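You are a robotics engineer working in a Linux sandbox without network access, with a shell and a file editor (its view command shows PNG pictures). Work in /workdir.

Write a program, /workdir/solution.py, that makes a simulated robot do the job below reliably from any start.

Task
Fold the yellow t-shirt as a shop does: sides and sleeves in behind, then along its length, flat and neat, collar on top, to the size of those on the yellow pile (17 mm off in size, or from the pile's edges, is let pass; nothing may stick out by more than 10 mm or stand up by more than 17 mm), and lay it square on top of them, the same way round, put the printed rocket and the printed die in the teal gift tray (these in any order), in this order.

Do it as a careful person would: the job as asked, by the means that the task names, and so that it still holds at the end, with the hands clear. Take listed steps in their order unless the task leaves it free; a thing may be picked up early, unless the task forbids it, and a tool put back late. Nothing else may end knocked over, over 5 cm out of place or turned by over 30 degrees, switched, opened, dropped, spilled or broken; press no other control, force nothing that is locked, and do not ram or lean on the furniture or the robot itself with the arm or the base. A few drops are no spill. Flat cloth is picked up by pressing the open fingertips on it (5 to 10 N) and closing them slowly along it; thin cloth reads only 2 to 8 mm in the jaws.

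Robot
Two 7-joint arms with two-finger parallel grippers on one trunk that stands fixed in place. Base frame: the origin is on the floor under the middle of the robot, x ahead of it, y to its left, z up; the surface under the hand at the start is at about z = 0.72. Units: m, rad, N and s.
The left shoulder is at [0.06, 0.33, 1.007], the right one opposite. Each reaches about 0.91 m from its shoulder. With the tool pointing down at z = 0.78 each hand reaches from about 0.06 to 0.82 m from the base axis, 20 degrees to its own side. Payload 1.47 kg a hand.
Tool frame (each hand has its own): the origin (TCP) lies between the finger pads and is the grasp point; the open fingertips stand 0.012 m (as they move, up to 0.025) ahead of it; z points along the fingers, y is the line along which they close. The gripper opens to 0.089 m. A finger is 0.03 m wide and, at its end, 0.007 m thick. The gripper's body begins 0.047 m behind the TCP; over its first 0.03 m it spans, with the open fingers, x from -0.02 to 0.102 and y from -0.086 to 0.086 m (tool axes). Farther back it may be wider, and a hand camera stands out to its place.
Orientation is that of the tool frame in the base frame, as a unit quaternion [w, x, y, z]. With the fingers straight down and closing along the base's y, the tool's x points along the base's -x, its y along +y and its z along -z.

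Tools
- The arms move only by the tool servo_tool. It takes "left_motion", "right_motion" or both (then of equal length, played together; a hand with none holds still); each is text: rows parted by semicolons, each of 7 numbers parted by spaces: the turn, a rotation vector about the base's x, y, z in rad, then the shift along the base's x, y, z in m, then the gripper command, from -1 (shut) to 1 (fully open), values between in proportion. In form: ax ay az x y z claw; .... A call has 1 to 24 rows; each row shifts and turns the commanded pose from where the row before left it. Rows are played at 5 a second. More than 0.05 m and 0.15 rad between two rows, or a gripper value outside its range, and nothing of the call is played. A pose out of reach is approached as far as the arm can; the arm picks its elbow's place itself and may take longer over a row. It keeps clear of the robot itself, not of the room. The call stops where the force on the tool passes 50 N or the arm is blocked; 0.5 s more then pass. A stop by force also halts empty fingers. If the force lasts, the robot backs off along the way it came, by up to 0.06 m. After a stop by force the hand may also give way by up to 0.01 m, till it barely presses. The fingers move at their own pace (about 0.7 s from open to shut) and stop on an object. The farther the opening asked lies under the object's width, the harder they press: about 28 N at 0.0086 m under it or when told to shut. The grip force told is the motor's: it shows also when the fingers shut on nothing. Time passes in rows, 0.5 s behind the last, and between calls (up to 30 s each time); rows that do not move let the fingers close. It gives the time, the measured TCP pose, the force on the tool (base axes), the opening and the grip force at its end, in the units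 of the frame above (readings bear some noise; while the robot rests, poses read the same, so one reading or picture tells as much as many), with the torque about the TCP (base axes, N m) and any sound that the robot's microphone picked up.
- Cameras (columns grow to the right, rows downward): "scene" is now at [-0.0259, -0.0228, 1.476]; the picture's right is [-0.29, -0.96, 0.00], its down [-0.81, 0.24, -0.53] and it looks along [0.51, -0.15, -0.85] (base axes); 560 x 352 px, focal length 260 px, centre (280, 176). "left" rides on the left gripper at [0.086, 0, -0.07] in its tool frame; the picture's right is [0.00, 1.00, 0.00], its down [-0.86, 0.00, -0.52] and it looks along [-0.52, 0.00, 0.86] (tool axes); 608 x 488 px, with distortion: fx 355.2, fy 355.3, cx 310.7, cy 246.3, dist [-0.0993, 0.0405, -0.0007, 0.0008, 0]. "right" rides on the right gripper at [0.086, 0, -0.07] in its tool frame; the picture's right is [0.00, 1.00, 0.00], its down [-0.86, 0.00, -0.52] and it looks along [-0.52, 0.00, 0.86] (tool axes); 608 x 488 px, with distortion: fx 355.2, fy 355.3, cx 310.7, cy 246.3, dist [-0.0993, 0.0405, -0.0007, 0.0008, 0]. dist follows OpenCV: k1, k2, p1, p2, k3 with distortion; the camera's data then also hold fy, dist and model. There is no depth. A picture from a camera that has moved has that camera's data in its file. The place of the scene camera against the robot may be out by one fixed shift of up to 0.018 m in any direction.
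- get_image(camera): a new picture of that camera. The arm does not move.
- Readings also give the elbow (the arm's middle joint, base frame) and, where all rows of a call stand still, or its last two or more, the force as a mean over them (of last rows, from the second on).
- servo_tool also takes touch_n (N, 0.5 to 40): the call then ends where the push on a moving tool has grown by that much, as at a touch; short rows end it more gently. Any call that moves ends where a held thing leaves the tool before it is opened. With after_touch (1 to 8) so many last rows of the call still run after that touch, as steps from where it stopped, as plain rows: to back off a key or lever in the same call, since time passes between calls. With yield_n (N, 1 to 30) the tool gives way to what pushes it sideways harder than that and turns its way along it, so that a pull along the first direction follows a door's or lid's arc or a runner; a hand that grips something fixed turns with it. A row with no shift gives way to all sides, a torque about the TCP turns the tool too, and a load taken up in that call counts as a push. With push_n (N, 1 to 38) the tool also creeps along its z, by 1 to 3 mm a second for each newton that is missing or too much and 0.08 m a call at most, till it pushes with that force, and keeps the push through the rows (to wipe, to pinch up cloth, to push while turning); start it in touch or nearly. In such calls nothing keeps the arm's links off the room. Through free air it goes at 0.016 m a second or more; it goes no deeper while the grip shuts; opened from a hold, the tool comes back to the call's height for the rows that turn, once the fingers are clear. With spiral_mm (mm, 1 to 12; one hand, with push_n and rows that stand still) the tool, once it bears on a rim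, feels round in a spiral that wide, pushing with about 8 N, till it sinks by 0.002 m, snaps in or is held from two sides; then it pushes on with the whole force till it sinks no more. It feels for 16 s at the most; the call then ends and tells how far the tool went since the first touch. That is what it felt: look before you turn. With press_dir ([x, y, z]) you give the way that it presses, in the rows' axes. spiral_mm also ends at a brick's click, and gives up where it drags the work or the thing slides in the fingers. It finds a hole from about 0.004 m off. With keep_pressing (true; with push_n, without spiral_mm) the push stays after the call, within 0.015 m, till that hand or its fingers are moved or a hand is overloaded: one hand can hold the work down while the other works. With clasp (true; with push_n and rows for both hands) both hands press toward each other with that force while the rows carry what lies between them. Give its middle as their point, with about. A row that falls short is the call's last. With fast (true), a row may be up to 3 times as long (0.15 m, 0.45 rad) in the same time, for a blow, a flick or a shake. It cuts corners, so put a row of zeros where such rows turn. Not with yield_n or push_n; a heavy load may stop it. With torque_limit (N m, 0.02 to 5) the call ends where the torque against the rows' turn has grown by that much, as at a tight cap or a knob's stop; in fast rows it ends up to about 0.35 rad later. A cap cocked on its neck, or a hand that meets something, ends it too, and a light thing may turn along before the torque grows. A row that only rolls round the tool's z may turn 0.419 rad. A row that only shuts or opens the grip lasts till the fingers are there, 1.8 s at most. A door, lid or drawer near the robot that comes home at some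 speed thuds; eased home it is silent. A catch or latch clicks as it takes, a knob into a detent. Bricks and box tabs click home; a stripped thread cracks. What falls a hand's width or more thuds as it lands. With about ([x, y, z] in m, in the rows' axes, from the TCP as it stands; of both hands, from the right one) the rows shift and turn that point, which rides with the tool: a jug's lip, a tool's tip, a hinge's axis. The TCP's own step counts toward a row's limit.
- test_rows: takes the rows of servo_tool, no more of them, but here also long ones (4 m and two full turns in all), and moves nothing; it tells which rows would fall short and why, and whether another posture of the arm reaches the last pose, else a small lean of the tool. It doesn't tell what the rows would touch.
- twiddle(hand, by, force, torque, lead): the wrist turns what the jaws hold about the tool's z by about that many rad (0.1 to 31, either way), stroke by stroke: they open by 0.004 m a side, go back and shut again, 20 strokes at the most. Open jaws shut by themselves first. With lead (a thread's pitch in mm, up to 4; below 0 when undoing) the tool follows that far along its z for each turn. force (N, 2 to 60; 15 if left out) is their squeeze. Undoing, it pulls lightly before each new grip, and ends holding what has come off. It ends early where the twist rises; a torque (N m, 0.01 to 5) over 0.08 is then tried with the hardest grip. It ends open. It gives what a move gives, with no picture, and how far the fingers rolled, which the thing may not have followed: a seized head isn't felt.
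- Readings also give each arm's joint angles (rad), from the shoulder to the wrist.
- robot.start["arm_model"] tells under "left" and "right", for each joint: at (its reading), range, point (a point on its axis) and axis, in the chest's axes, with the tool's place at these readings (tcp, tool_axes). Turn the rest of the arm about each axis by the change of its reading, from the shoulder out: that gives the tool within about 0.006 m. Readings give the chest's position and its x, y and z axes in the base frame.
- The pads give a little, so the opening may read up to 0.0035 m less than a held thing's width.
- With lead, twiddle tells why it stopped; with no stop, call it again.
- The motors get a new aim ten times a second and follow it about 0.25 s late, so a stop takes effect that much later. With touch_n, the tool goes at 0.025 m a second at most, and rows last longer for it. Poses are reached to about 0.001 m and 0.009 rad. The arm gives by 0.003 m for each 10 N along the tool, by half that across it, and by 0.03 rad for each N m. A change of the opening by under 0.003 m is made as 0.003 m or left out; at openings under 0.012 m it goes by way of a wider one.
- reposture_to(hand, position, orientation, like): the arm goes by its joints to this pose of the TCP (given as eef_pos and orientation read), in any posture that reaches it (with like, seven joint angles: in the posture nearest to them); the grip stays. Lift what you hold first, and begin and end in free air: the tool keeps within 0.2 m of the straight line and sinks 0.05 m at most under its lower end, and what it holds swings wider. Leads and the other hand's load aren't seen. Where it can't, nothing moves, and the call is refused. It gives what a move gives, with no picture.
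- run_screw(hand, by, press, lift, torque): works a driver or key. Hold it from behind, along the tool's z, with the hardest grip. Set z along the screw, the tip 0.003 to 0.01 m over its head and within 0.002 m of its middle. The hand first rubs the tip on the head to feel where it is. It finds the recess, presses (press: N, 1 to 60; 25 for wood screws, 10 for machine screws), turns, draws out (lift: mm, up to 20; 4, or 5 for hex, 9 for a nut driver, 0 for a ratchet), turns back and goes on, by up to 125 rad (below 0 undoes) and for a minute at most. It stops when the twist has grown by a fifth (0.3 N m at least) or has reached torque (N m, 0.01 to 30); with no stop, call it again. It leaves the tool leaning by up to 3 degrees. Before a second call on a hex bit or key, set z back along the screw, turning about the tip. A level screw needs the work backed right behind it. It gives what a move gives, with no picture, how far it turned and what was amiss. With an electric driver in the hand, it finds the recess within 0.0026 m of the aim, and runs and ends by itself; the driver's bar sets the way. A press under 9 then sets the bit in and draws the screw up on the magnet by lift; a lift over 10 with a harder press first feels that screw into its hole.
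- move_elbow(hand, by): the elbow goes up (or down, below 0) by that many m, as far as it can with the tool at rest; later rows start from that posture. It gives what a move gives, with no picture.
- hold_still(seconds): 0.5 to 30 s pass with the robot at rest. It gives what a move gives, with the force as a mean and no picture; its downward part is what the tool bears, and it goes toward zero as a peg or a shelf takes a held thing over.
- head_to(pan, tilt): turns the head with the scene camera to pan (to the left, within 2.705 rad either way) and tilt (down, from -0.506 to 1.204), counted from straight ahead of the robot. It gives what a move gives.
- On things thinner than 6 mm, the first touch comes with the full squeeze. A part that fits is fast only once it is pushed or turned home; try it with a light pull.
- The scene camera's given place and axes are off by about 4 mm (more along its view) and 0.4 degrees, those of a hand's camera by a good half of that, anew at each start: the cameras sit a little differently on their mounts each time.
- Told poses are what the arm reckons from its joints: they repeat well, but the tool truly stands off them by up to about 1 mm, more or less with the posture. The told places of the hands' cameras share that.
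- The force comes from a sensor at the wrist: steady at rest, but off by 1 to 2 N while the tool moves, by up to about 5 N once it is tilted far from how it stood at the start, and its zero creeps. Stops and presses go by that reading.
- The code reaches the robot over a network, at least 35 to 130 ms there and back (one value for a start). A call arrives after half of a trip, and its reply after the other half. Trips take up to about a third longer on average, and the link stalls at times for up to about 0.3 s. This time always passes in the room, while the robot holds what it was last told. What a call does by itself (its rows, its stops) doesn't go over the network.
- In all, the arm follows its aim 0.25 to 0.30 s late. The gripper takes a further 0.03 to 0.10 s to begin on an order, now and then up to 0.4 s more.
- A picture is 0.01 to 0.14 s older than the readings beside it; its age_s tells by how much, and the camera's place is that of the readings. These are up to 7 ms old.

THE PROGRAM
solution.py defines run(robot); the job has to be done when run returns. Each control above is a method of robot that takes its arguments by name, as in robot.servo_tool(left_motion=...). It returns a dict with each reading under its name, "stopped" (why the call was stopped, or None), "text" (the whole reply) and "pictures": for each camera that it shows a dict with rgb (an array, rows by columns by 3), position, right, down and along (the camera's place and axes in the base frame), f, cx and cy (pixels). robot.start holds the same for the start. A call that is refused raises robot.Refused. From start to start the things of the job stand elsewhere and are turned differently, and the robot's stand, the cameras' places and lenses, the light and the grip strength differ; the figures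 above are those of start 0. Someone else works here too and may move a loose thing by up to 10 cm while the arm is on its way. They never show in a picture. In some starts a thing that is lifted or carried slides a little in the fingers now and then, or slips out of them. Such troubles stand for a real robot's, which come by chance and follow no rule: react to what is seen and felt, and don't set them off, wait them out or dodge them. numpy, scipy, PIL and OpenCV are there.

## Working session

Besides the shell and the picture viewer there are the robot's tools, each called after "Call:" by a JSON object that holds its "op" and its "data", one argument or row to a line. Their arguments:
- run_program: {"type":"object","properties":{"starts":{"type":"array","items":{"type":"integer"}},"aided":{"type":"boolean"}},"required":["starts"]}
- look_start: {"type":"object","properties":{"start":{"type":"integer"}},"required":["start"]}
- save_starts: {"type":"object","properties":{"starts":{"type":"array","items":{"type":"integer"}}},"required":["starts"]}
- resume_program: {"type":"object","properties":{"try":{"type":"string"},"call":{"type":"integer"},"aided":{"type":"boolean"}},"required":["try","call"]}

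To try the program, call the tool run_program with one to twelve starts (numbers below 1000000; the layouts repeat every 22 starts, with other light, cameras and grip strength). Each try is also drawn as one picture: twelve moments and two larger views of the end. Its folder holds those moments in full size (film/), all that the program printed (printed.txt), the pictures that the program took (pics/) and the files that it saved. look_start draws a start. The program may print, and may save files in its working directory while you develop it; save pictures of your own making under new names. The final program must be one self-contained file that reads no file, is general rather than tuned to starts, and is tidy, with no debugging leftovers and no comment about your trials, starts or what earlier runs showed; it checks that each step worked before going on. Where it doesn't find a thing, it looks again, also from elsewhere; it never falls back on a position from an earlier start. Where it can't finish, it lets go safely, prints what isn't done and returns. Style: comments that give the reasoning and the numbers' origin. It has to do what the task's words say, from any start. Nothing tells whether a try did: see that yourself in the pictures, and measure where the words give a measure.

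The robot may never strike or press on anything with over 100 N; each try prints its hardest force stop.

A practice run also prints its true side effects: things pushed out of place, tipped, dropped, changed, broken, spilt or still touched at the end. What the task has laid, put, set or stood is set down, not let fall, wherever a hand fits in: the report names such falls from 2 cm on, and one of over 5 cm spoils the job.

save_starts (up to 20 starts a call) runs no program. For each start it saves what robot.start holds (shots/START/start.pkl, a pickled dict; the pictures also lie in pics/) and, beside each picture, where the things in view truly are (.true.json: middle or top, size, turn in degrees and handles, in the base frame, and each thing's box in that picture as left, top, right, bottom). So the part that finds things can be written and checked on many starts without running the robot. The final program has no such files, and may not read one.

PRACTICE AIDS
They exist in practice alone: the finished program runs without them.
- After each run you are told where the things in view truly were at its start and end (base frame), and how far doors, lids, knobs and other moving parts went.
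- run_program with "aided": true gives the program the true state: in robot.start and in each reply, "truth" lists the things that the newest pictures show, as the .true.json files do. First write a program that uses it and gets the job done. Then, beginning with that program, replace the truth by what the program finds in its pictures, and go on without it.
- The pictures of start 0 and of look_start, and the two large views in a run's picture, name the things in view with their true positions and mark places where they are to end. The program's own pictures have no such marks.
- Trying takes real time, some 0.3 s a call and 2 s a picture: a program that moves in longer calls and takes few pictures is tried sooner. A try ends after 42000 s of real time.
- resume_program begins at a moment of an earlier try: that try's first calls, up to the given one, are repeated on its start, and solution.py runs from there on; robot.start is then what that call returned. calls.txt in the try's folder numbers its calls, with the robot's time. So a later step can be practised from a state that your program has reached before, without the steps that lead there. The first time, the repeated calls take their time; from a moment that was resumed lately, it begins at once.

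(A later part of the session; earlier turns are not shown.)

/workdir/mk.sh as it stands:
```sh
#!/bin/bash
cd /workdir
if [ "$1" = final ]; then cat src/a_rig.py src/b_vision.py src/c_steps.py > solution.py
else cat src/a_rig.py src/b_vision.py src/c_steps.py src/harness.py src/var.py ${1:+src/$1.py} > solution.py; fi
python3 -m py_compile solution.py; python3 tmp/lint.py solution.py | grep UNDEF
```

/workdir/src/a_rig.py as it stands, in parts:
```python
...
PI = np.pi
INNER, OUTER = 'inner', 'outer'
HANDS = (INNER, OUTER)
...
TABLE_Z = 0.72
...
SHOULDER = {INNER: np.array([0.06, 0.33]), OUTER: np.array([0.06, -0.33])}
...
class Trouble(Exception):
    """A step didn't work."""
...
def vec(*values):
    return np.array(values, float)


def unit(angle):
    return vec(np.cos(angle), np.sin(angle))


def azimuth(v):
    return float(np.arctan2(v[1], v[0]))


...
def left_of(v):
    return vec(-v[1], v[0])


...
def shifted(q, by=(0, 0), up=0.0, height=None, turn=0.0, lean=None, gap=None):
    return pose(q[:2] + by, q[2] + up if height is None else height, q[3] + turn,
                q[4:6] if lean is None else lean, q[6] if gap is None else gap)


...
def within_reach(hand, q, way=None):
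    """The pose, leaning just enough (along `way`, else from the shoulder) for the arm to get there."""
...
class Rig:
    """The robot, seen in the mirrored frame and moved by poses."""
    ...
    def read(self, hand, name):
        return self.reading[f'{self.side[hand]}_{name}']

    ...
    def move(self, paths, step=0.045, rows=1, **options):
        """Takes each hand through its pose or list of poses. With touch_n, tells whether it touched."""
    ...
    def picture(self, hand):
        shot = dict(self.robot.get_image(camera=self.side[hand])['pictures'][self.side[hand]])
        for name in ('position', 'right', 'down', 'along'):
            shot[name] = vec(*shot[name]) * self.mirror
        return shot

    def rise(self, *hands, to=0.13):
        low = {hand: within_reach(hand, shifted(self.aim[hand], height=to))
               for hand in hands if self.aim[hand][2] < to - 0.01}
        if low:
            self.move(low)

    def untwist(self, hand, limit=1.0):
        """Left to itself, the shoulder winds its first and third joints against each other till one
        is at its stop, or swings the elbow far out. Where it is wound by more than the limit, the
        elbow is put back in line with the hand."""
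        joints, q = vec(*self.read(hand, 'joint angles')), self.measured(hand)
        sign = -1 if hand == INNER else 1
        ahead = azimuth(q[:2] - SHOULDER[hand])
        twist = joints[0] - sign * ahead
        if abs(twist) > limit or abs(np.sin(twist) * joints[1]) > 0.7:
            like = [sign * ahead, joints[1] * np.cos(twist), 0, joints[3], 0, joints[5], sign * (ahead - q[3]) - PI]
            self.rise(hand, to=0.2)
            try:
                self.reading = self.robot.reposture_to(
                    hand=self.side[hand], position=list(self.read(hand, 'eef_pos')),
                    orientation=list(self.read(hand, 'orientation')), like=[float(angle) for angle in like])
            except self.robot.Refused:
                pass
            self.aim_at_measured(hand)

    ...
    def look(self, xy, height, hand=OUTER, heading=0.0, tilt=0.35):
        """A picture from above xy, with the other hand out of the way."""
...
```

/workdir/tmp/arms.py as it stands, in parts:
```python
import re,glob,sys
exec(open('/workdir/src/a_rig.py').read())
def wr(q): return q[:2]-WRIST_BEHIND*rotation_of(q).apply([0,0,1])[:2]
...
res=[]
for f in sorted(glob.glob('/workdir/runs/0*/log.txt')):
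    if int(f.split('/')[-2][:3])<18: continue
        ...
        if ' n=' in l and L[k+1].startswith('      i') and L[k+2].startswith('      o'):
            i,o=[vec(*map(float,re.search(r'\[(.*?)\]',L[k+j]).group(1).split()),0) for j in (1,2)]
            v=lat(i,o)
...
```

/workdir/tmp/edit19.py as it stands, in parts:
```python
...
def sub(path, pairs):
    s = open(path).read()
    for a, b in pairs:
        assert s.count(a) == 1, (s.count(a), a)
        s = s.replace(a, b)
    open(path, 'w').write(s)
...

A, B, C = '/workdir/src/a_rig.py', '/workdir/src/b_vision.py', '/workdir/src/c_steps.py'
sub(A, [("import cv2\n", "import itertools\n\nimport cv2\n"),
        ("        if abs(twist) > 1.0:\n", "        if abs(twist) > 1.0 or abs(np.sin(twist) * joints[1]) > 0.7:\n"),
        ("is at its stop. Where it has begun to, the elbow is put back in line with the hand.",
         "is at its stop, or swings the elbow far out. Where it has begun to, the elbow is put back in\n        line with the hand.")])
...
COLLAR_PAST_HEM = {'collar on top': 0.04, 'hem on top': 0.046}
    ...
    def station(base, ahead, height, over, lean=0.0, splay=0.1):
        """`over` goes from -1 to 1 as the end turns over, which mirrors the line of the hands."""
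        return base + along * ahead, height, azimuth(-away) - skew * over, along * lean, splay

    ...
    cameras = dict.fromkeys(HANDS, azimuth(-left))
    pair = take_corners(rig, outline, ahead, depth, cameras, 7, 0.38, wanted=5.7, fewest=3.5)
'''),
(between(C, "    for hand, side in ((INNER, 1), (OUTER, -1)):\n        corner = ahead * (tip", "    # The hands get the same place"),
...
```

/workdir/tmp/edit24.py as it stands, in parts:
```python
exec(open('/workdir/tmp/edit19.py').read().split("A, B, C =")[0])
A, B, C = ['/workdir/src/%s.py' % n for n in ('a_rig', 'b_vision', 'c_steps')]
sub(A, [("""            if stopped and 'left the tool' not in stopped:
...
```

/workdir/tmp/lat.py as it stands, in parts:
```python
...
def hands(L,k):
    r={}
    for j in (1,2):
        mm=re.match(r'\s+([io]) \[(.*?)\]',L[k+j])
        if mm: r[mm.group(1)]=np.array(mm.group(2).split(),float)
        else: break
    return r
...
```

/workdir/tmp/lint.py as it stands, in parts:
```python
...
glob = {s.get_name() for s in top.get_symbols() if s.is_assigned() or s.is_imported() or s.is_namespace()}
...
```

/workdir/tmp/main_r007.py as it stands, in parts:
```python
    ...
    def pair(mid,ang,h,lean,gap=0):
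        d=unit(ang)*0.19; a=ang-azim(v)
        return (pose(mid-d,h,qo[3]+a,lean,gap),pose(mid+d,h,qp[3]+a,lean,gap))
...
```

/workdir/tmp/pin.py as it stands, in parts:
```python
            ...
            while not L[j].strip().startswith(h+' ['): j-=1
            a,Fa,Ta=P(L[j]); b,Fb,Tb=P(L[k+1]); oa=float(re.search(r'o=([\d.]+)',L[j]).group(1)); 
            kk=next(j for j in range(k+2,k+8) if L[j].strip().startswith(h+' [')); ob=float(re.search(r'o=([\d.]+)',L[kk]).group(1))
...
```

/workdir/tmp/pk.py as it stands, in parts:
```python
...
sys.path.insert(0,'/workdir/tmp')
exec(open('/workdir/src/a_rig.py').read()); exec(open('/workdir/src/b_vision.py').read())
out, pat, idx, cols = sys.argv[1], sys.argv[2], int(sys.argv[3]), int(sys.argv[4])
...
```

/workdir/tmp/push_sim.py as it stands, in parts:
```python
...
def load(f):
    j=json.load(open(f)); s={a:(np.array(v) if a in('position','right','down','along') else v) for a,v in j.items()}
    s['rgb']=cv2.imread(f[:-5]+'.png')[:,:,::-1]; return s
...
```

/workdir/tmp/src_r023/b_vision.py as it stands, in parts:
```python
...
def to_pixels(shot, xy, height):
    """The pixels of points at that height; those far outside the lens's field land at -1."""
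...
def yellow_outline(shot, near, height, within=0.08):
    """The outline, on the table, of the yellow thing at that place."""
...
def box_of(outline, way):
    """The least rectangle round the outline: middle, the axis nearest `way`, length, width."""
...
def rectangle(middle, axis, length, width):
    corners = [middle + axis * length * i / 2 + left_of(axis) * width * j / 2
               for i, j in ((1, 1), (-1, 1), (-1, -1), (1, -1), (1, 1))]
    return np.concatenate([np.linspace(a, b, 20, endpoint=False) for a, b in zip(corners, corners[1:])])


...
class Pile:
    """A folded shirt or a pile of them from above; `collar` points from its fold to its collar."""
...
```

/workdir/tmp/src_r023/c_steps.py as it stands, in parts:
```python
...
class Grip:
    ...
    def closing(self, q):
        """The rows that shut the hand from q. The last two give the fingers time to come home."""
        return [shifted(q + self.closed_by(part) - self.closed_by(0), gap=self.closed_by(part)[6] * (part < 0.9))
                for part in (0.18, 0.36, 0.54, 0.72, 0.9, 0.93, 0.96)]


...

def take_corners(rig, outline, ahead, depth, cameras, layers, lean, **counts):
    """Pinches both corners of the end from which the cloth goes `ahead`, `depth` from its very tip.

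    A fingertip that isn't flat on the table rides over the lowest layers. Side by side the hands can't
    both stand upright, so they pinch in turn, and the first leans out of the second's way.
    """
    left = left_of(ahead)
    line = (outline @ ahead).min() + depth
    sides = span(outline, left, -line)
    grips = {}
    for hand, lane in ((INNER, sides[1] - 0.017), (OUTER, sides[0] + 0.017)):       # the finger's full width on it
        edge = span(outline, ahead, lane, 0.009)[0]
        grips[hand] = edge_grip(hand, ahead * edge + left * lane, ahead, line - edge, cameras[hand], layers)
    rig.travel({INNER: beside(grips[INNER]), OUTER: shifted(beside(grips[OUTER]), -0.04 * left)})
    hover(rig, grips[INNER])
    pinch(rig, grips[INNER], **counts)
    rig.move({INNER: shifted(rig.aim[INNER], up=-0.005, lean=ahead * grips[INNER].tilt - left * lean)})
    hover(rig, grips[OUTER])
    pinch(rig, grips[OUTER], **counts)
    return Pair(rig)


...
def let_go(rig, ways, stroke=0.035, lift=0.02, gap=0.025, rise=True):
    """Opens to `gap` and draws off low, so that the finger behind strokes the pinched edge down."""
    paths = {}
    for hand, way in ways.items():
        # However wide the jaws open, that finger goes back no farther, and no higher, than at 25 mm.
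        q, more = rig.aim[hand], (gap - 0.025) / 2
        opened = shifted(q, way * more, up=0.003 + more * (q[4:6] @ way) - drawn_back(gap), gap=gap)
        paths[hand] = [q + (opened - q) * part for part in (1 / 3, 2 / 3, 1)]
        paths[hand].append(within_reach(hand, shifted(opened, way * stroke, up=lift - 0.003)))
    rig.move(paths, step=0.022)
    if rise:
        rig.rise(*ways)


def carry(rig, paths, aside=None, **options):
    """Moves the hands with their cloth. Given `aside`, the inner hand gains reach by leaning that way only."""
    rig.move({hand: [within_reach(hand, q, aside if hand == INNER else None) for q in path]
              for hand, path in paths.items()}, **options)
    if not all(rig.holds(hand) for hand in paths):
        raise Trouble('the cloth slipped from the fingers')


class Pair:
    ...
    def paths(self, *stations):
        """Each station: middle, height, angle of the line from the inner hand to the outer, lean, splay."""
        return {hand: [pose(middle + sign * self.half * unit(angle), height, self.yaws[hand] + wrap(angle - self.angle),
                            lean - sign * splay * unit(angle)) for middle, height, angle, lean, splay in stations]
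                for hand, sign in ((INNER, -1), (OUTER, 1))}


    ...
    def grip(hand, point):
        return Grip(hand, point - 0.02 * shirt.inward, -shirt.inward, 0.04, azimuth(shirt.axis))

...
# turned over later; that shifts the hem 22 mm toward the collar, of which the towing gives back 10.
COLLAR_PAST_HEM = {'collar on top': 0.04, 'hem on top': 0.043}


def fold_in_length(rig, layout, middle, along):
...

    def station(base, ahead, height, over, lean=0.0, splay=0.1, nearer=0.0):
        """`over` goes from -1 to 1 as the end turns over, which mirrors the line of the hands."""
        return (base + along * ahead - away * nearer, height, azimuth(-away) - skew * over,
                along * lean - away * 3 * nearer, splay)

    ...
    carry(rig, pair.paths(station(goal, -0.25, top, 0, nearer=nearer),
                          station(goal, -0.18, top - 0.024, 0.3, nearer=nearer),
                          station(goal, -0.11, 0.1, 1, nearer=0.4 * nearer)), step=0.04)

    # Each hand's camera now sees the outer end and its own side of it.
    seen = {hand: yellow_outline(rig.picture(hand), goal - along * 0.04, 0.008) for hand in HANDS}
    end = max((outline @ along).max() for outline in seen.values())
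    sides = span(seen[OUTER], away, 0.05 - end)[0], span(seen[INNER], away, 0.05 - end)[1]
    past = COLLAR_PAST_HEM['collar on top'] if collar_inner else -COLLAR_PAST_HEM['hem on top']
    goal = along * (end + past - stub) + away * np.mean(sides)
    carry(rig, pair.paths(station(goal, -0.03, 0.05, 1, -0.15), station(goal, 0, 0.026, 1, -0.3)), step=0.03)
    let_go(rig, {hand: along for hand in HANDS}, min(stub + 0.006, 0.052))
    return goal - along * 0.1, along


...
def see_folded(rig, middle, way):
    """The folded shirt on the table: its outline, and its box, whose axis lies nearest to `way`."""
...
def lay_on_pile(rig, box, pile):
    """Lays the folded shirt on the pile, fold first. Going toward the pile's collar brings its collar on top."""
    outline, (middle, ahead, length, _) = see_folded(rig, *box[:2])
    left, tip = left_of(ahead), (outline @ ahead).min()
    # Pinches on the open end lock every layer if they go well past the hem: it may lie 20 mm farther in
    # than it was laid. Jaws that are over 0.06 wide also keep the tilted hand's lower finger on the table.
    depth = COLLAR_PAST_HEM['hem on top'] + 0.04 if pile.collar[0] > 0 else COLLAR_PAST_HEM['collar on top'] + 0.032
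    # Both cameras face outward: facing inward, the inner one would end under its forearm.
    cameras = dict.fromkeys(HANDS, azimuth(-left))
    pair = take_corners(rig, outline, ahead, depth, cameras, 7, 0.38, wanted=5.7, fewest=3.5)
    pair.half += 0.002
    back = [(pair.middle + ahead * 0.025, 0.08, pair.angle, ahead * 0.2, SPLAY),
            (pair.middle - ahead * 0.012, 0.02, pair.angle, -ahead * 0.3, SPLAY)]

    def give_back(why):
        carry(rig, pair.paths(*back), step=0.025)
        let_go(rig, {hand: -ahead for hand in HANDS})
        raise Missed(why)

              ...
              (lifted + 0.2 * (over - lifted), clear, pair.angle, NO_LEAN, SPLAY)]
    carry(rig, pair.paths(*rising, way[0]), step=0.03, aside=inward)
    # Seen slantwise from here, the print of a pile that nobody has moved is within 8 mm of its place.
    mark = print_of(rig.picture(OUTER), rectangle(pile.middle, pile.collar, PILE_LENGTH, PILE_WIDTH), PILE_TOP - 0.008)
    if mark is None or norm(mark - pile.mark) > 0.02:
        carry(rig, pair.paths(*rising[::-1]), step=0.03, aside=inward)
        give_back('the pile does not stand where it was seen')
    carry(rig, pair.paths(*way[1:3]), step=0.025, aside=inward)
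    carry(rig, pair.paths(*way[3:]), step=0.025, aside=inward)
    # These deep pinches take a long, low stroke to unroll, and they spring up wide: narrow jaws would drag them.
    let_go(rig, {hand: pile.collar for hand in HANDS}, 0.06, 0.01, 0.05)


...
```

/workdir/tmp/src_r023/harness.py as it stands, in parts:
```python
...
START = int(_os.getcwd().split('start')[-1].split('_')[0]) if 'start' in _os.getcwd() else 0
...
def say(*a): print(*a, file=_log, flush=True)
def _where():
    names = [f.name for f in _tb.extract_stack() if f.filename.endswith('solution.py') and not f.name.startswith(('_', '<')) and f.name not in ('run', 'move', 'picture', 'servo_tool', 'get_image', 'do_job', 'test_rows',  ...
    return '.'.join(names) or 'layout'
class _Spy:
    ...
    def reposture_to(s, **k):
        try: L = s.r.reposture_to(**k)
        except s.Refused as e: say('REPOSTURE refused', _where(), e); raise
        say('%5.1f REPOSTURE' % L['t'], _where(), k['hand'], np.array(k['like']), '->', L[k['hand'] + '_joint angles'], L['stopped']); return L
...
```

View /workdir/tmp/o.png

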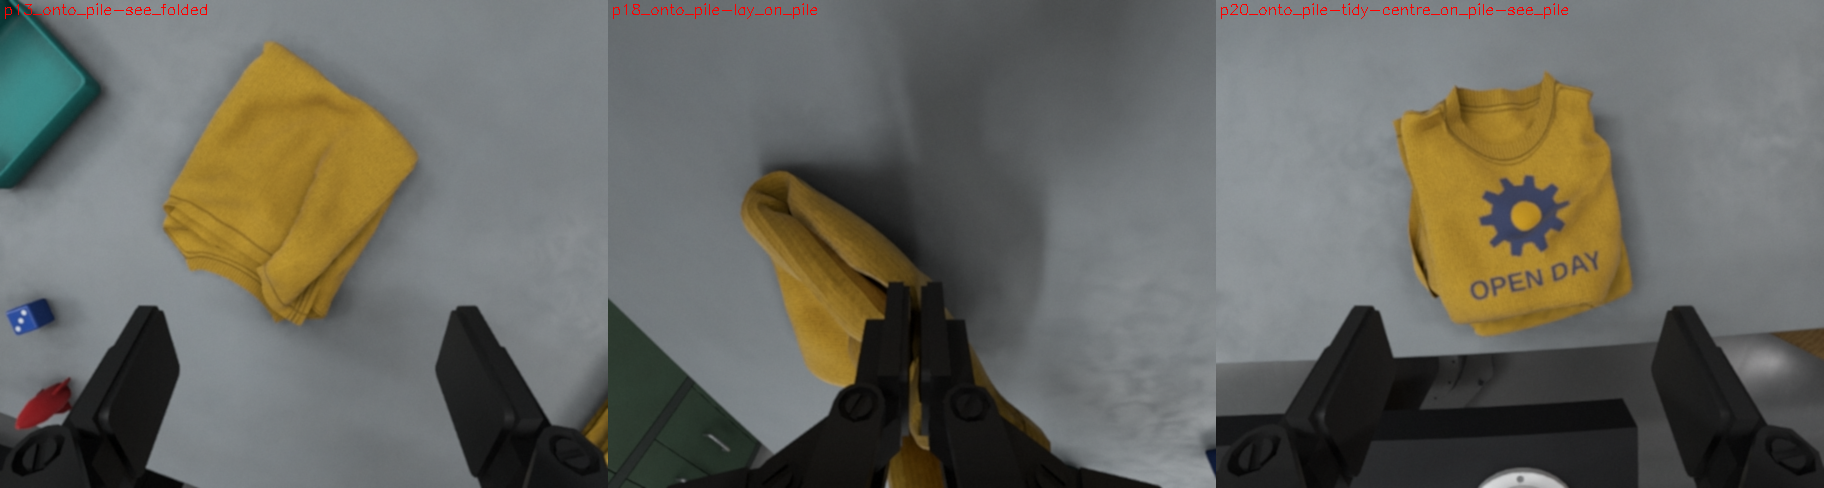

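```bash
cd /workdir; cat > tmp/pk4.py <<'EOF'
"""pk4.py OUT cols dirs... : open end before op4 with the fingers' lanes"""
import sys, glob, json, re, numpy as np, cv2
exec(open('/workdir/src/a_rig.py').read()); exec(open('/workdir/src/b_vision.py').read())
out, cols = sys.argv[1], int(sys.argv[2]); tiles=[]
for d in sys.argv[3:]:
    fs=sorted(glob.glob(d+'/p*lay_on_pile-see_folded.png'))
    if not fs: continue
    f=fs[0]; shot=json.load(open(f[:-4]+'.json')); shot['rgb']=cv2.imread(f)[:,:,::-1]
    for k in ('position','right','down','along'): shot[k]=np.array(shot[k])*(1,shot['mirror'],1)
    h=0.009; o=yellow_outline(shot,shot['position'][:2],h,0.3); m,a,L,W=box_of(o,vec(1,0))
    px=.00055; s=np.arange(-.135,.03,px); t=np.arange(-.11,.11,px)
    g=m+a*s[::-1][:,None,None]+left_of(a)*(-t)[None,:,None]
    im=cv2.remap(shot['rgb'],to_pixels(shot,g,h),None,cv2.INTER_CUBIC)[:,:,::-1].copy()
    lab=cv2.cvtColor(im,cv2.COLOR_BGR2LAB); lab[...,0]=cv2.createCLAHE(2.5,(3,3)).apply(lab[...,0]); im=cv2.cvtColor(lab,cv2.COLOR_LAB2BGR)
    P=lambda p:(int((.11-(p-m)@left_of(a))/px),int((.03-(p-m)@a)/px))
    Ls=open(d+'/log.txt').read().split('\n'); txt=''
    for k,l in enumerate(Ls):
        if 'lay_on_pile.take_corners.pinch n=7' in l:
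            p=vec(*map(float,re.search(r'\[(.*?)\]',Ls[k+1]).group(1).split()))[:2]
            cv2.line(im,P(p-left_of(a)*.015),P(p+left_of(a)*.015),(255,0,0),1)
            nxt=[x for x in Ls[k+2:k+6] if x.startswith('      ')][0]
            txt+=' %s%.1f'%(Ls[k+1].strip()[0],float(re.search(r'o=([\d.]+)',nxt).group(1))*1e3)
    cv2.putText(im,d.split('start')[-1]+txt,(3,14),0,.5,(0,0,255),1); tiles.append(im)
while len(tiles)%cols: tiles.append(tiles[0]*0)
cv2.imwrite(out,np.vstack([np.hstack(tiles[i:i+cols]) for i in range(0,len(tiles),cols)]))
EOF
python3 tmp/pk4.py tmp/o.png 4 runs/020_start{206,209,198,213} runs/021_start{220,228} runs/023_start{239,233,221,234,247,231,232,241,249,251}
```

```text
(no output)
```

View /workdir/tmp/o.png

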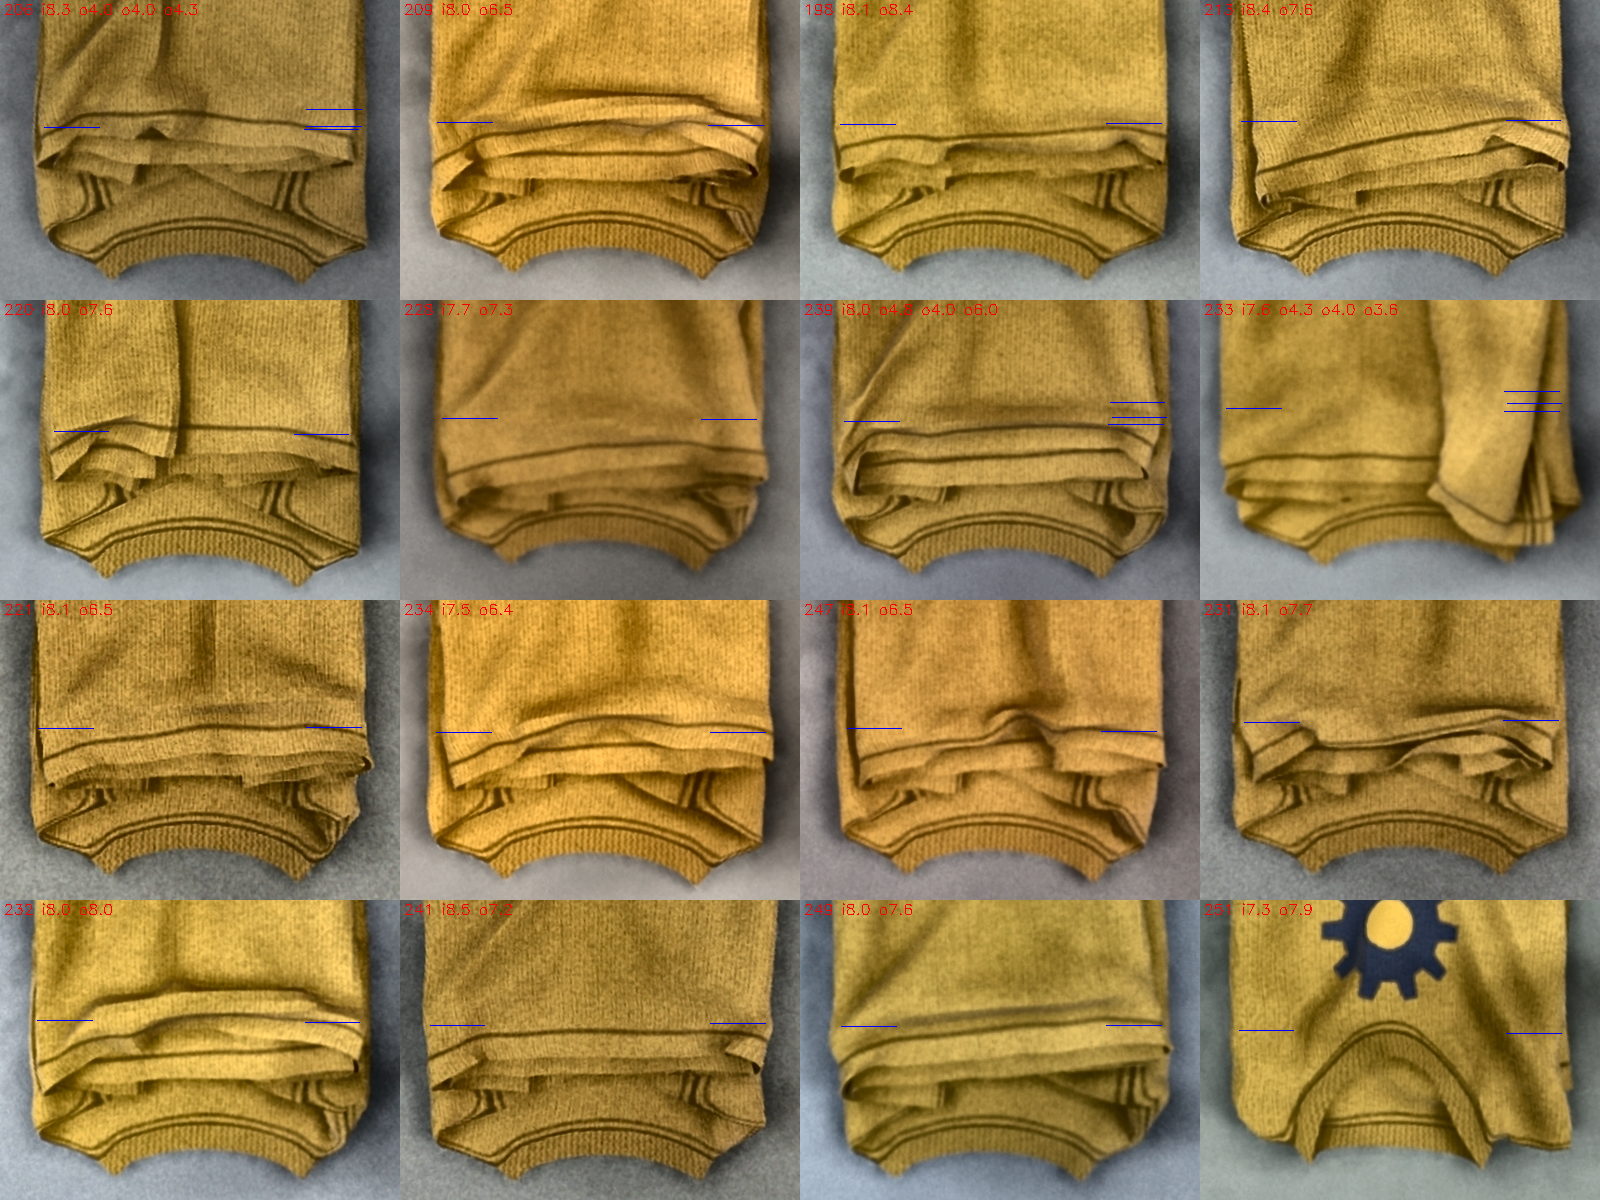

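```bash
cd /workdir; python3 tmp/fin.py tmp/a.png 020 206,209,213,199 4; python3 tmp/fin.py tmp/b.png 023 239,241,221,234,247,231,232,249 4; python3 - <<'EOF'
import cv2,numpy as np
cv2.imwrite('/workdir/tmp/o.png',cv2.resize(np.vstack([cv2.imread('/workdir/tmp/a.png'),cv2.imread('/workdir/tmp/b.png')]),None,fx=.8,fy=.8,interpolation=cv2.INTER_AREA))
EOF
```

```text
(no output)
```

View /workdir/tmp/o.png

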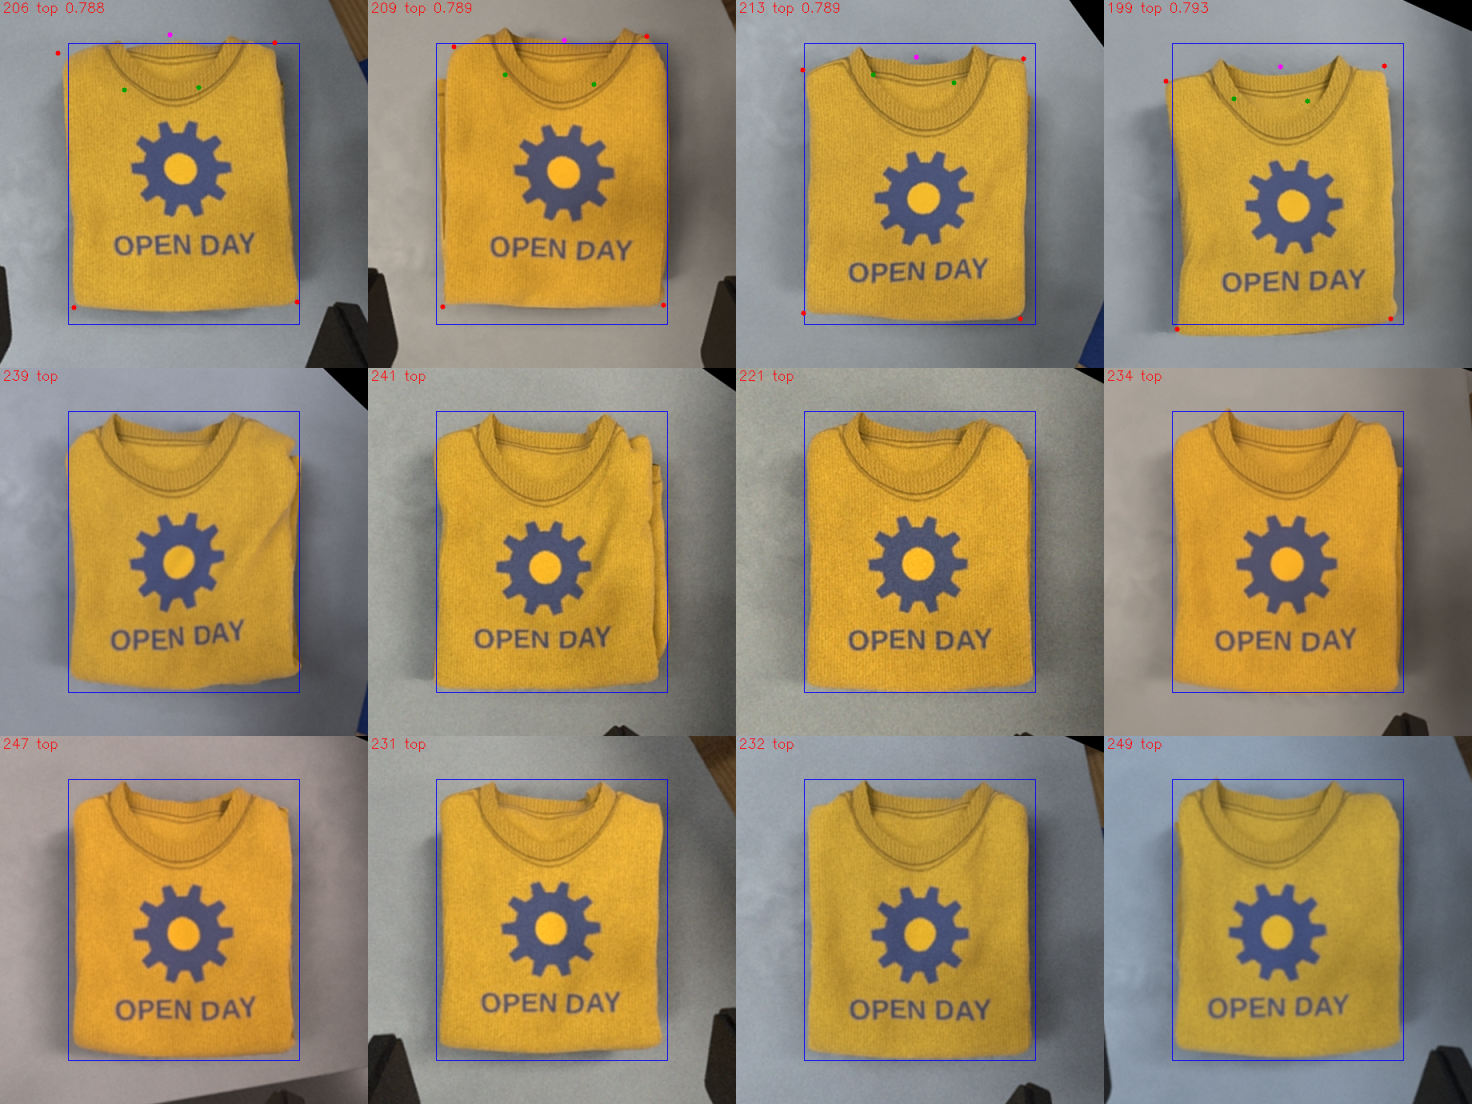

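```bash
cd /workdir; cat > tmp/edit25.py <<'EOF'
exec(open('/workdir/tmp/edit19.py').read().split("A, B, C =")[0])
A, B, C = ['/workdir/src/%s.py' % n for n in ('a_rig', 'b_vision', 'c_steps')]
sub(A, [("import itertools\n", "import itertools\nfrom contextlib import suppress\n"),
('''    def untwist(self, hand, limit=1.0):
        """Left to itself, the shoulder winds its first and third joints against each other till one
        is at its stop, or swings the elbow far out. Where it is wound by more than the limit, the
        elbow is put back in line with the hand."""''',
'''    def untwist(self, hand, limit=1.0, to=0.0):
        """Left to itself, the shoulder winds its first and third joints against each other till one
        is at its stop, or swings the elbow far out. Where it is wound by more than the limit, the
        elbow is put back in line with the hand, or wound `to` that angle."""'''),
('''        if abs(twist) > limit or abs(np.sin(twist) * joints[1]) > 0.7:
            like = [sign * ahead, joints[1] * np.cos(twist), 0, joints[3], 0, joints[5], sign * (ahead - q[3]) - PI]
            self.rise(hand, to=0.2)
            try:
                self.reading = self.robot.reposture_to(
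                    hand=self.side[hand], position=list(self.read(hand, 'eef_pos')),
                    orientation=list(self.read(hand, 'orientation')), like=[float(angle) for angle in like])
            except self.robot.Refused:
                pass
''', '''        if abs(twist - to) > limit or abs(np.sin(twist) * joints[1]) > 0.7:
            like = [sign * ahead + to, joints[1] * np.cos(twist), -to, joints[3], 0, joints[5],
                    sign * (ahead - q[3]) - PI]
            self.rise(hand, to=0.2)
            with suppress(self.robot.Refused):
                self.reading = self.robot.reposture_to(
                    hand=self.side[hand], position=list(self.read(hand, 'eef_pos')),
                    orientation=list(self.read(hand, 'orientation')), like=[float(angle) for angle in like])
''')])
sub(C, [('''        paths[hand] = [q + (opened - q) * part for part in (1 / 3, 2 / 3, 1)]
        paths[hand].append(within_reach(hand, shifted(opened, way * stroke, up=lift - 0.003)))
    rig.move(paths, step=0.022)
''', '''        path = [q + (opened - q) * part for part in (1 / 3, 2 / 3, 1)]
        paths[hand] = [within_reach(hand, q) for q in path + [shifted(opened, way * stroke, up=lift - 0.003)]]
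    with suppress(OutOfReach):      # the cloth is free, even if the stroke ends short
        rig.move(paths, step=0.022)
'''),
('''COLLAR_PAST_HEM = {'collar on top': 0.04, 'hem on top': 0.043}
''', '''COLLAR_PAST_HEM = {'collar on top': 0.04, 'hem on top': 0.039}
TOWING_SKEW = 0.05          # towing also turns a hem that lies on top by this angle against the half below
WIDE = 0.05                 # four layers or more spring up in the opening jaws, and narrower ones would drag them
'''),
('''    def station(base, ahead, height, over, lean=0.0, splay=0.1, nearer=0.0):
        """`over` goes from -1 to 1 as the end turns over, which mirrors the line of the hands."""
        return (base + along * ahead - away * nearer, height, azimuth(-away) - skew * over,
''', '''    def station(base, ahead, height, over, lean=0.0, splay=0.1, nearer=0.0, turn=0.0):
        """`over` goes from -1 to 1 as the end turns over, which mirrors the line of the hands."""
        return (base + along * ahead - away * nearer, height, azimuth(-away) - skew * over + turn,
'''),
('''    past = COLLAR_PAST_HEM['collar on top'] if collar_inner else -COLLAR_PAST_HEM['hem on top']
''', '''    past = COLLAR_PAST_HEM['collar on top'] if collar_inner else -COLLAR_PAST_HEM['hem on top']
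    turn = 0.0 if collar_inner else -TOWING_SKEW
'''),
('''    carry(rig, pair.paths(station(goal, -0.03, 0.05, 1, -0.15), station(goal, 0, 0.026, 1, -0.3)), step=0.03)
    let_go(rig, {hand: along for hand in HANDS}, min(stub + 0.006, 0.052))
''', '''    carry(rig, pair.paths(station(goal, -0.03, 0.05, 1, -0.15, turn=turn), station(goal, 0, 0.026, 1, -0.3, turn=turn)),
          step=0.03)
    let_go(rig, {hand: along for hand in HANDS}, min(stub + 0.006, 0.052), gap=WIDE)
'''),
('''    depth = COLLAR_PAST_HEM['hem on top'] + 0.04 if pile.collar[0] > 0 else COLLAR_PAST_HEM['collar on top'] + 0.032
''', '''    depth = COLLAR_PAST_HEM['hem on top'] + 0.046 if pile.collar[0] > 0 else COLLAR_PAST_HEM['collar on top'] + 0.032
    if pile.collar[0] < 0:
        # The hands will come close to the outer shoulder. Wound this way, its elbow gives way outward.
        rig.untwist(OUTER, 0.2, to=0.7)
'''),
('''    pair = take_corners(rig, outline, ahead, depth, cameras, 7, 0.38, wanted=5.7, fewest=3.5)
''', '''    pair = take_corners(rig, outline, ahead, depth, cameras, 7, 0.38, drawn=0.003, wanted=5.7, fewest=3.5)
'''),
('''def take_corners(rig, outline, ahead, depth, cameras, layers, lean, **counts):''', '''def take_corners(rig, outline, ahead, depth, cameras, layers, lean, drawn=0.0, **counts):'''),
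('''    both stand upright, so they pinch in turn, and the first leans out of the second's way.
''', '''    both stand upright, so they pinch in turn, and the first leans out of the second's way. A deep first
    pinch leaves the second corner `drawn` inward.
'''),
('''    for hand, lane in ((INNER, sides[1] - 0.017), (OUTER, sides[0] + 0.017)):       # the finger's full width on it
''', '''    for hand, lane in ((INNER, sides[1] - 0.017), (OUTER, sides[0] + 0.017 + drawn)):   # the finger's full width on it
'''),
('''        carry(rig, pair.paths(*back), step=0.025)
        let_go(rig, {hand: -ahead for hand in HANDS})
''', '''        carry(rig, pair.paths(*back), step=0.025)
        let_go(rig, {hand: -ahead for hand in HANDS}, 0.06, 0.01, WIDE)
'''),
('''    carry(rig, pair.paths(*way[3:]), step=0.025, aside=inward)
    # These deep pinches take a long, low stroke to unroll, and they spring up wide: narrow jaws would drag them.
    let_go(rig, {hand: pile.collar for hand in HANDS}, 0.06, 0.01, 0.05)
''', '''    with suppress(OutOfReach):      # a shirt that is laid a little short is drawn into place afterwards
        carry(rig, pair.paths(*way[3:]), step=0.025, aside=inward)
    let_go(rig, {hand: pile.collar for hand in HANDS}, 0.06, 0.01, WIDE)    # deep pinches take a long, low stroke
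''')])
EOF
python3 tmp/edit25.py; python3 - <<'EOF'
import re,glob
J=[]
for f in sorted(glob.glob('/workdir/runs/02[013]_*/log.txt'))+['/workdir/runs/019_start141/log.txt']:
    st=int(f.split('start')[1].split('/')[0])
    if st%22 not in (2,3,4,6,9,10,16,17,20): continue
    L=open(f).read().split('\n'); pile=None
    for k,l in enumerate(L):
        if l.startswith('LOG see_pile'): pile=l
        if l.startswith('PIC') and 'lay_on_pile-see_folded' in l:
            n=lambda s:[float(x) for x in re.findall(r'-?\d+\.\d*',s)]
            J.append((st,n(L[k+1])[2:8],n(pile)[:3])); break
open('/workdir/src/dry4.py','w').write('JOBS = '+repr(J)+'''
TABLE_Z += 0.028
def run(robot):
    global see_folded, pinch, yellow_area, print_of, yellow_outline
    robot = _Spy(robot); rig = Rig(robot); calls = []
    sv = robot.servo_tool
    def servo(**k):
        L = sv(**k)
        if L['stopped'] or 'short by' in L['text']: calls.append(_where().replace('lay_on_pile.', '').replace('.servo', '').replace('take_corners.', '') + ('!' if L['stopped'] else ''))
        return L
    robot.__dict__['servo_tool'] = servo
    Rig.holds = lambda *a: True
    Rig.picture = lambda *a: None
    def pinch(rig, grip, **k):
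        rig.move({grip.hand: grip.pose}, step=0.03); rig.move({grip.hand: grip.closing(rig.aim[grip.hand])})
        rig.move({grip.hand: shifted(rig.aim[grip.hand], up=0.025)})
    yellow_area = lambda *a: 0
    jobs = [(j, w) for j in JOBS for w in (None, 0.7)]
    k = [0, 1, 5, 7, 8, 11].index(START % 22)
    untw = Rig.untwist
    for (st, b, p), w in jobs[k::6] if 0 else jobs[k * len(jobs) // 6:(k + 1) * len(jobs) // 6]:
        box = (vec(*b[:2]), unit(azimuth(b[2:4])), b[4], b[5]); pile = Pile(vec(*p[:2]), unit(np.radians(p[2])), mark=vec(*p[:2]))
        Rig.untwist = lambda s, hand, limit=1.0, to=0.0: None if to and w is None else untw(s, hand, limit, to)
        def see_folded(rig, middle, way):
            rig.look(pile.middle, 0.38, OUTER, azimuth(pile.middle - SHOULDER[OUTER]), 0.45)
            rig.look(middle + vec(0.01, 0), 0.36, OUTER, azimuth(middle - SHOULDER[OUTER]), 0.4)
            return np.concatenate([rectangle(*box) * (1 - t) + np.roll(rectangle(*box), 1, 0) * t for t in (0, .25, .5, .75)]), box
        print_of = lambda *a: pile.mark
        del calls[:]
        try: lay_on_pile(rig, box, pile)
        except Trouble as e: calls.append('FAIL ' + str(e)[:40])
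        say('RES', st, p, w, 'q %.1f %.1f' % tuple(rig.read(OUTER, 'joint angles')[:2]), *calls)
Trouble.__init__ = _tinit
''')
print(len(J),J[:2])
EOF
./mk.sh dry4
```

```text
18 [(201, [0.617, -0.053, 1.0, 0.001, 0.2288, 0.1923], [0.461, -0.304, -173.2]), (202, [0.537, -0.151, 0.985, 0.175, 0.2269, 0.186], [0.421, -0.411, -171.6])]
```

Call:
{"op": "run_program", "data": {
  "starts": [0,1,5,7,8,11],
  "aided": true
}}

```text
start 0: the program ran to its end; ended at 250 s after 129 calls; force stops 0; side effects: none; picture: runs/025_start0/film.png
truly, at the start (base frame, m): yellow t-shirt middle [0.594, -0.193, 0.722], its own corners (two of the hem, then the upper outer ends) [[0.35, -0.046, 0.722], [0.377, -0.377, 0.722], [0.728, -0.436, 0.723], [0.689, 0.067, 0.723]], the middle of its top edge [0.796, -0.177, 0.722], 100% lying open; printed rocket middle [0.399, 0.188, 0.751], turned -85.0 degrees; teal gift tray top [0.536, 0.112, 0.724], turned -99.0 degrees; printed die middle [0.361, 0.057, 0.734], turned -140.0 degrees; teal gift tray middle [0.536, 0.112, 0.735], turned -99.0 degrees
truly, at the end (base frame, m): yellow t-shirt middle [0.594, -0.193, 0.722], its own corners (two of the hem, then the upper outer ends) [[0.35, -0.046, 0.722], [0.377, -0.377, 0.722], [0.728, -0.436, 0.723], [0.689, 0.067, 0.723]], the middle of its top edge [0.796, -0.177, 0.722], 100% lying open; printed rocket middle [0.399, 0.188, 0.751], turned -85.0 degrees; teal gift tray top [0.536, 0.112, 0.724], turned -99.0 degrees; printed die middle [0.361, 0.057, 0.734], turned -140.0 degrees; folded yellow t-shirt middle [0.497, -0.616, 0.751], turned -88.0 degrees; folded yellow t-shirt middle [0.507, -0.612, 0.73], turned -91.0 degrees

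start 1: the program ran to its end; ended at 223 s after 113 calls; force stops 0; side effects: none; picture: runs/025_start1/film.png
truly, at the start (base frame, m): yellow t-shirt middle [0.563, -0.206, 0.722], its own corners (two of the hem, then the upper outer ends) [[0.33, -0.041, 0.722], [0.333, -0.374, 0.722], [0.68, -0.457, 0.723], [0.676, 0.047, 0.723]], the middle of its top edge [0.766, -0.204, 0.722], 100% lying open; printed rocket middle [0.331, 0.102, 0.751], turned -175.0 degrees; teal gift tray top [0.494, 0.213, 0.724], turned -99.0 degrees; printed die middle [0.455, 0.04, 0.734], turned -179.0 degrees; teal gift tray middle [0.494, 0.213, 0.735], turned -99.0 degrees
truly, at the end (base frame, m): yellow t-shirt middle [0.563, -0.206, 0.722], its own corners (two of the hem, then the upper outer ends) [[0.33, -0.041, 0.722], [0.333, -0.374, 0.722], [0.68, -0.457, 0.723], [0.676, 0.047, 0.723]], the middle of its top edge [0.766, -0.204, 0.722], 100% lying open; printed rocket middle [0.331, 0.102, 0.751], turned -175.0 degrees; teal gift tray top [0.494, 0.213, 0.724], turned -99.0 degrees; printed die middle [0.461, 0.041, 0.734], turned -179.0 degrees; folded yellow t-shirt middle [0.513, -0.597, 0.751], turned -93.0 degrees; folded yellow t-shirt middle [0.523, -0.597, 0.73], turned -96.0 degrees

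start 5: the program ran to its end; ended at 253 s after 129 calls; force stops 0; side effects: none; picture: runs/025_start5/film.png
truly, at the start (base frame, m): yellow t-shirt middle [0.537, -0.181, 0.722], its own corners (two of the hem, then the upper outer ends) [[0.291, -0.037, 0.722], [0.322, -0.369, 0.722], [0.675, -0.422, 0.723], [0.627, 0.081, 0.723]], the middle of its top edge [0.739, -0.162, 0.722], 100% lying open; printed rocket middle [0.473, 0.209, 0.751], turned -41.0 degrees; teal gift tray top [0.662, 0.137, 0.724], turned -101.0 degrees; printed die middle [0.307, 0.114, 0.734], turned 125.0 degrees; teal gift tray middle [0.662, 0.137, 0.735], turned -101.0 degrees
truly, at the end (base frame, m): yellow t-shirt middle [0.537, -0.181, 0.722], its own corners (two of the hem, then the upper outer ends) [[0.291, -0.037, 0.722], [0.322, -0.369, 0.722], [0.675, -0.422, 0.723], [0.627, 0.081, 0.723]], the middle of its top edge [0.739, -0.162, 0.722], 100% lying open; printed rocket middle [0.473, 0.209, 0.751], turned -41.0 degrees; teal gift tray top [0.662, 0.137, 0.724], turned -101.0 degrees; printed die middle [0.307, 0.114, 0.734], turned 125.0 degrees; folded yellow t-shirt middle [0.429, -0.581, 0.751], turned -99.0 degrees; folded yellow t-shirt middle [0.439, -0.585, 0.73], turned -102.0 degrees

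start 7: the program ran to its end; ended at 259 s after 129 calls; force stops 0; side effects: none; picture: runs/025_start7/film.png
truly, at the start (base frame, m): yellow t-shirt middle [0.626, -0.239, 0.722], its own corners (two of the hem, then the upper outer ends) [[0.401, -0.064, 0.722], [0.389, -0.397, 0.722], [0.731, -0.495, 0.723], [0.75, 0.009, 0.723]], the middle of its top edge [0.829, -0.247, 0.722], 100% lying open; printed rocket middle [0.43, 0.232, 0.751], turned -167.0 degrees; teal gift tray top [0.566, 0.166, 0.724], turned -90.0 degrees; printed die middle [0.397, 0.003, 0.734], turned 22.0 degrees; teal gift tray middle [0.566, 0.166, 0.735], turned -90.0 degrees
truly, at the end (base frame, m): yellow t-shirt middle [0.626, -0.239, 0.722], its own corners (two of the hem, then the upper outer ends) [[0.401, -0.064, 0.722], [0.389, -0.397, 0.722], [0.731, -0.495, 0.723], [0.75, 0.009, 0.723]], the middle of its top edge [0.829, -0.247, 0.722], 100% lying open; printed rocket middle [0.43, 0.232, 0.751], turned -167.0 degrees; teal gift tray top [0.566, 0.166, 0.724], turned -90.0 degrees; printed die middle [0.397, 0.003, 0.734], turned 22.0 degrees; folded yellow t-shirt middle [0.647, -0.65, 0.751], turned -111.0 degrees; folded yellow t-shirt middle [0.657, -0.647, 0.73], turned -113.0 degrees

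start 8: the program ran to its end; ended at 265 s after 134 calls; force stops 0; side effects: none; picture: runs/025_start8/film.png
truly, at the start (base frame, m): yellow t-shirt middle [0.53, -0.197, 0.722], its own corners (two of the hem, then the upper outer ends) [[0.296, -0.034, 0.722], [0.302, -0.367, 0.722], [0.649, -0.447, 0.723], [0.64, 0.058, 0.723]], the middle of its top edge [0.733, -0.193, 0.722], 100% lying open; printed rocket middle [0.318, 0.176, 0.751], turned -70.0 degrees; teal gift tray top [0.574, 0.207, 0.724], turned -32.0 degrees; printed die middle [0.459, 0.081, 0.734], turned -177.0 degrees; teal gift tray middle [0.574, 0.207, 0.735], turned -32.0 degrees
truly, at the end (base frame, m): yellow t-shirt middle [0.53, -0.197, 0.722], its own corners (two of the hem, then the upper outer ends) [[0.296, -0.034, 0.722], [0.302, -0.367, 0.722], [0.649, -0.447, 0.723], [0.64, 0.058, 0.723]], the middle of its top edge [0.733, -0.193, 0.722], 100% lying open; printed rocket middle [0.318, 0.176, 0.751], turned -70.0 degrees; teal gift tray top [0.574, 0.207, 0.724], turned -32.0 degrees; printed die middle [0.459, 0.081, 0.734], turned -177.0 degrees; folded yellow t-shirt middle [0.526, -0.617, 0.751], turned -114.0 degrees

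start 11: the program ran to its end; ended at 262 s after 130 calls; force stops 0; side effects: none; picture: runs/025_start11/film.png
truly, at the start (base frame, m): yellow t-shirt middle [0.546, -0.2, 0.722], its own corners (two of the hem, then the upper outer ends) [[0.315, -0.033, 0.722], [0.315, -0.366, 0.722], [0.661, -0.452, 0.723], [0.661, 0.053, 0.723]], the middle of its top edge [0.749, -0.2, 0.722], 100% lying open; printed rocket middle [0.312, 0.064, 0.751], turned -137.0 degrees; teal gift tray top [0.603, 0.189, 0.724], turned -111.0 degrees; printed die middle [0.424, 0.038, 0.734], turned 105.0 degrees; teal gift tray middle [0.603, 0.189, 0.735], turned -111.0 degrees
truly, at the end (base frame, m): yellow t-shirt middle [0.546, -0.2, 0.722], its own corners (two of the hem, then the upper outer ends) [[0.315, -0.033, 0.722], [0.315, -0.366, 0.722], [0.661, -0.452, 0.723], [0.661, 0.053, 0.723]], the middle of its top edge [0.749, -0.2, 0.722], 100% lying open; printed rocket middle [0.312, 0.064, 0.751], turned -137.0 degrees; teal gift tray top [0.603, 0.189, 0.724], turned -111.0 degrees; printed die middle [0.424, 0.038, 0.734], turned 105.0 degrees; folded yellow t-shirt middle [0.629, -0.604, 0.751], turned -118.0 degrees; folded yellow t-shirt middle [0.638, -0.601, 0.73], turned -121.0 degrees
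```

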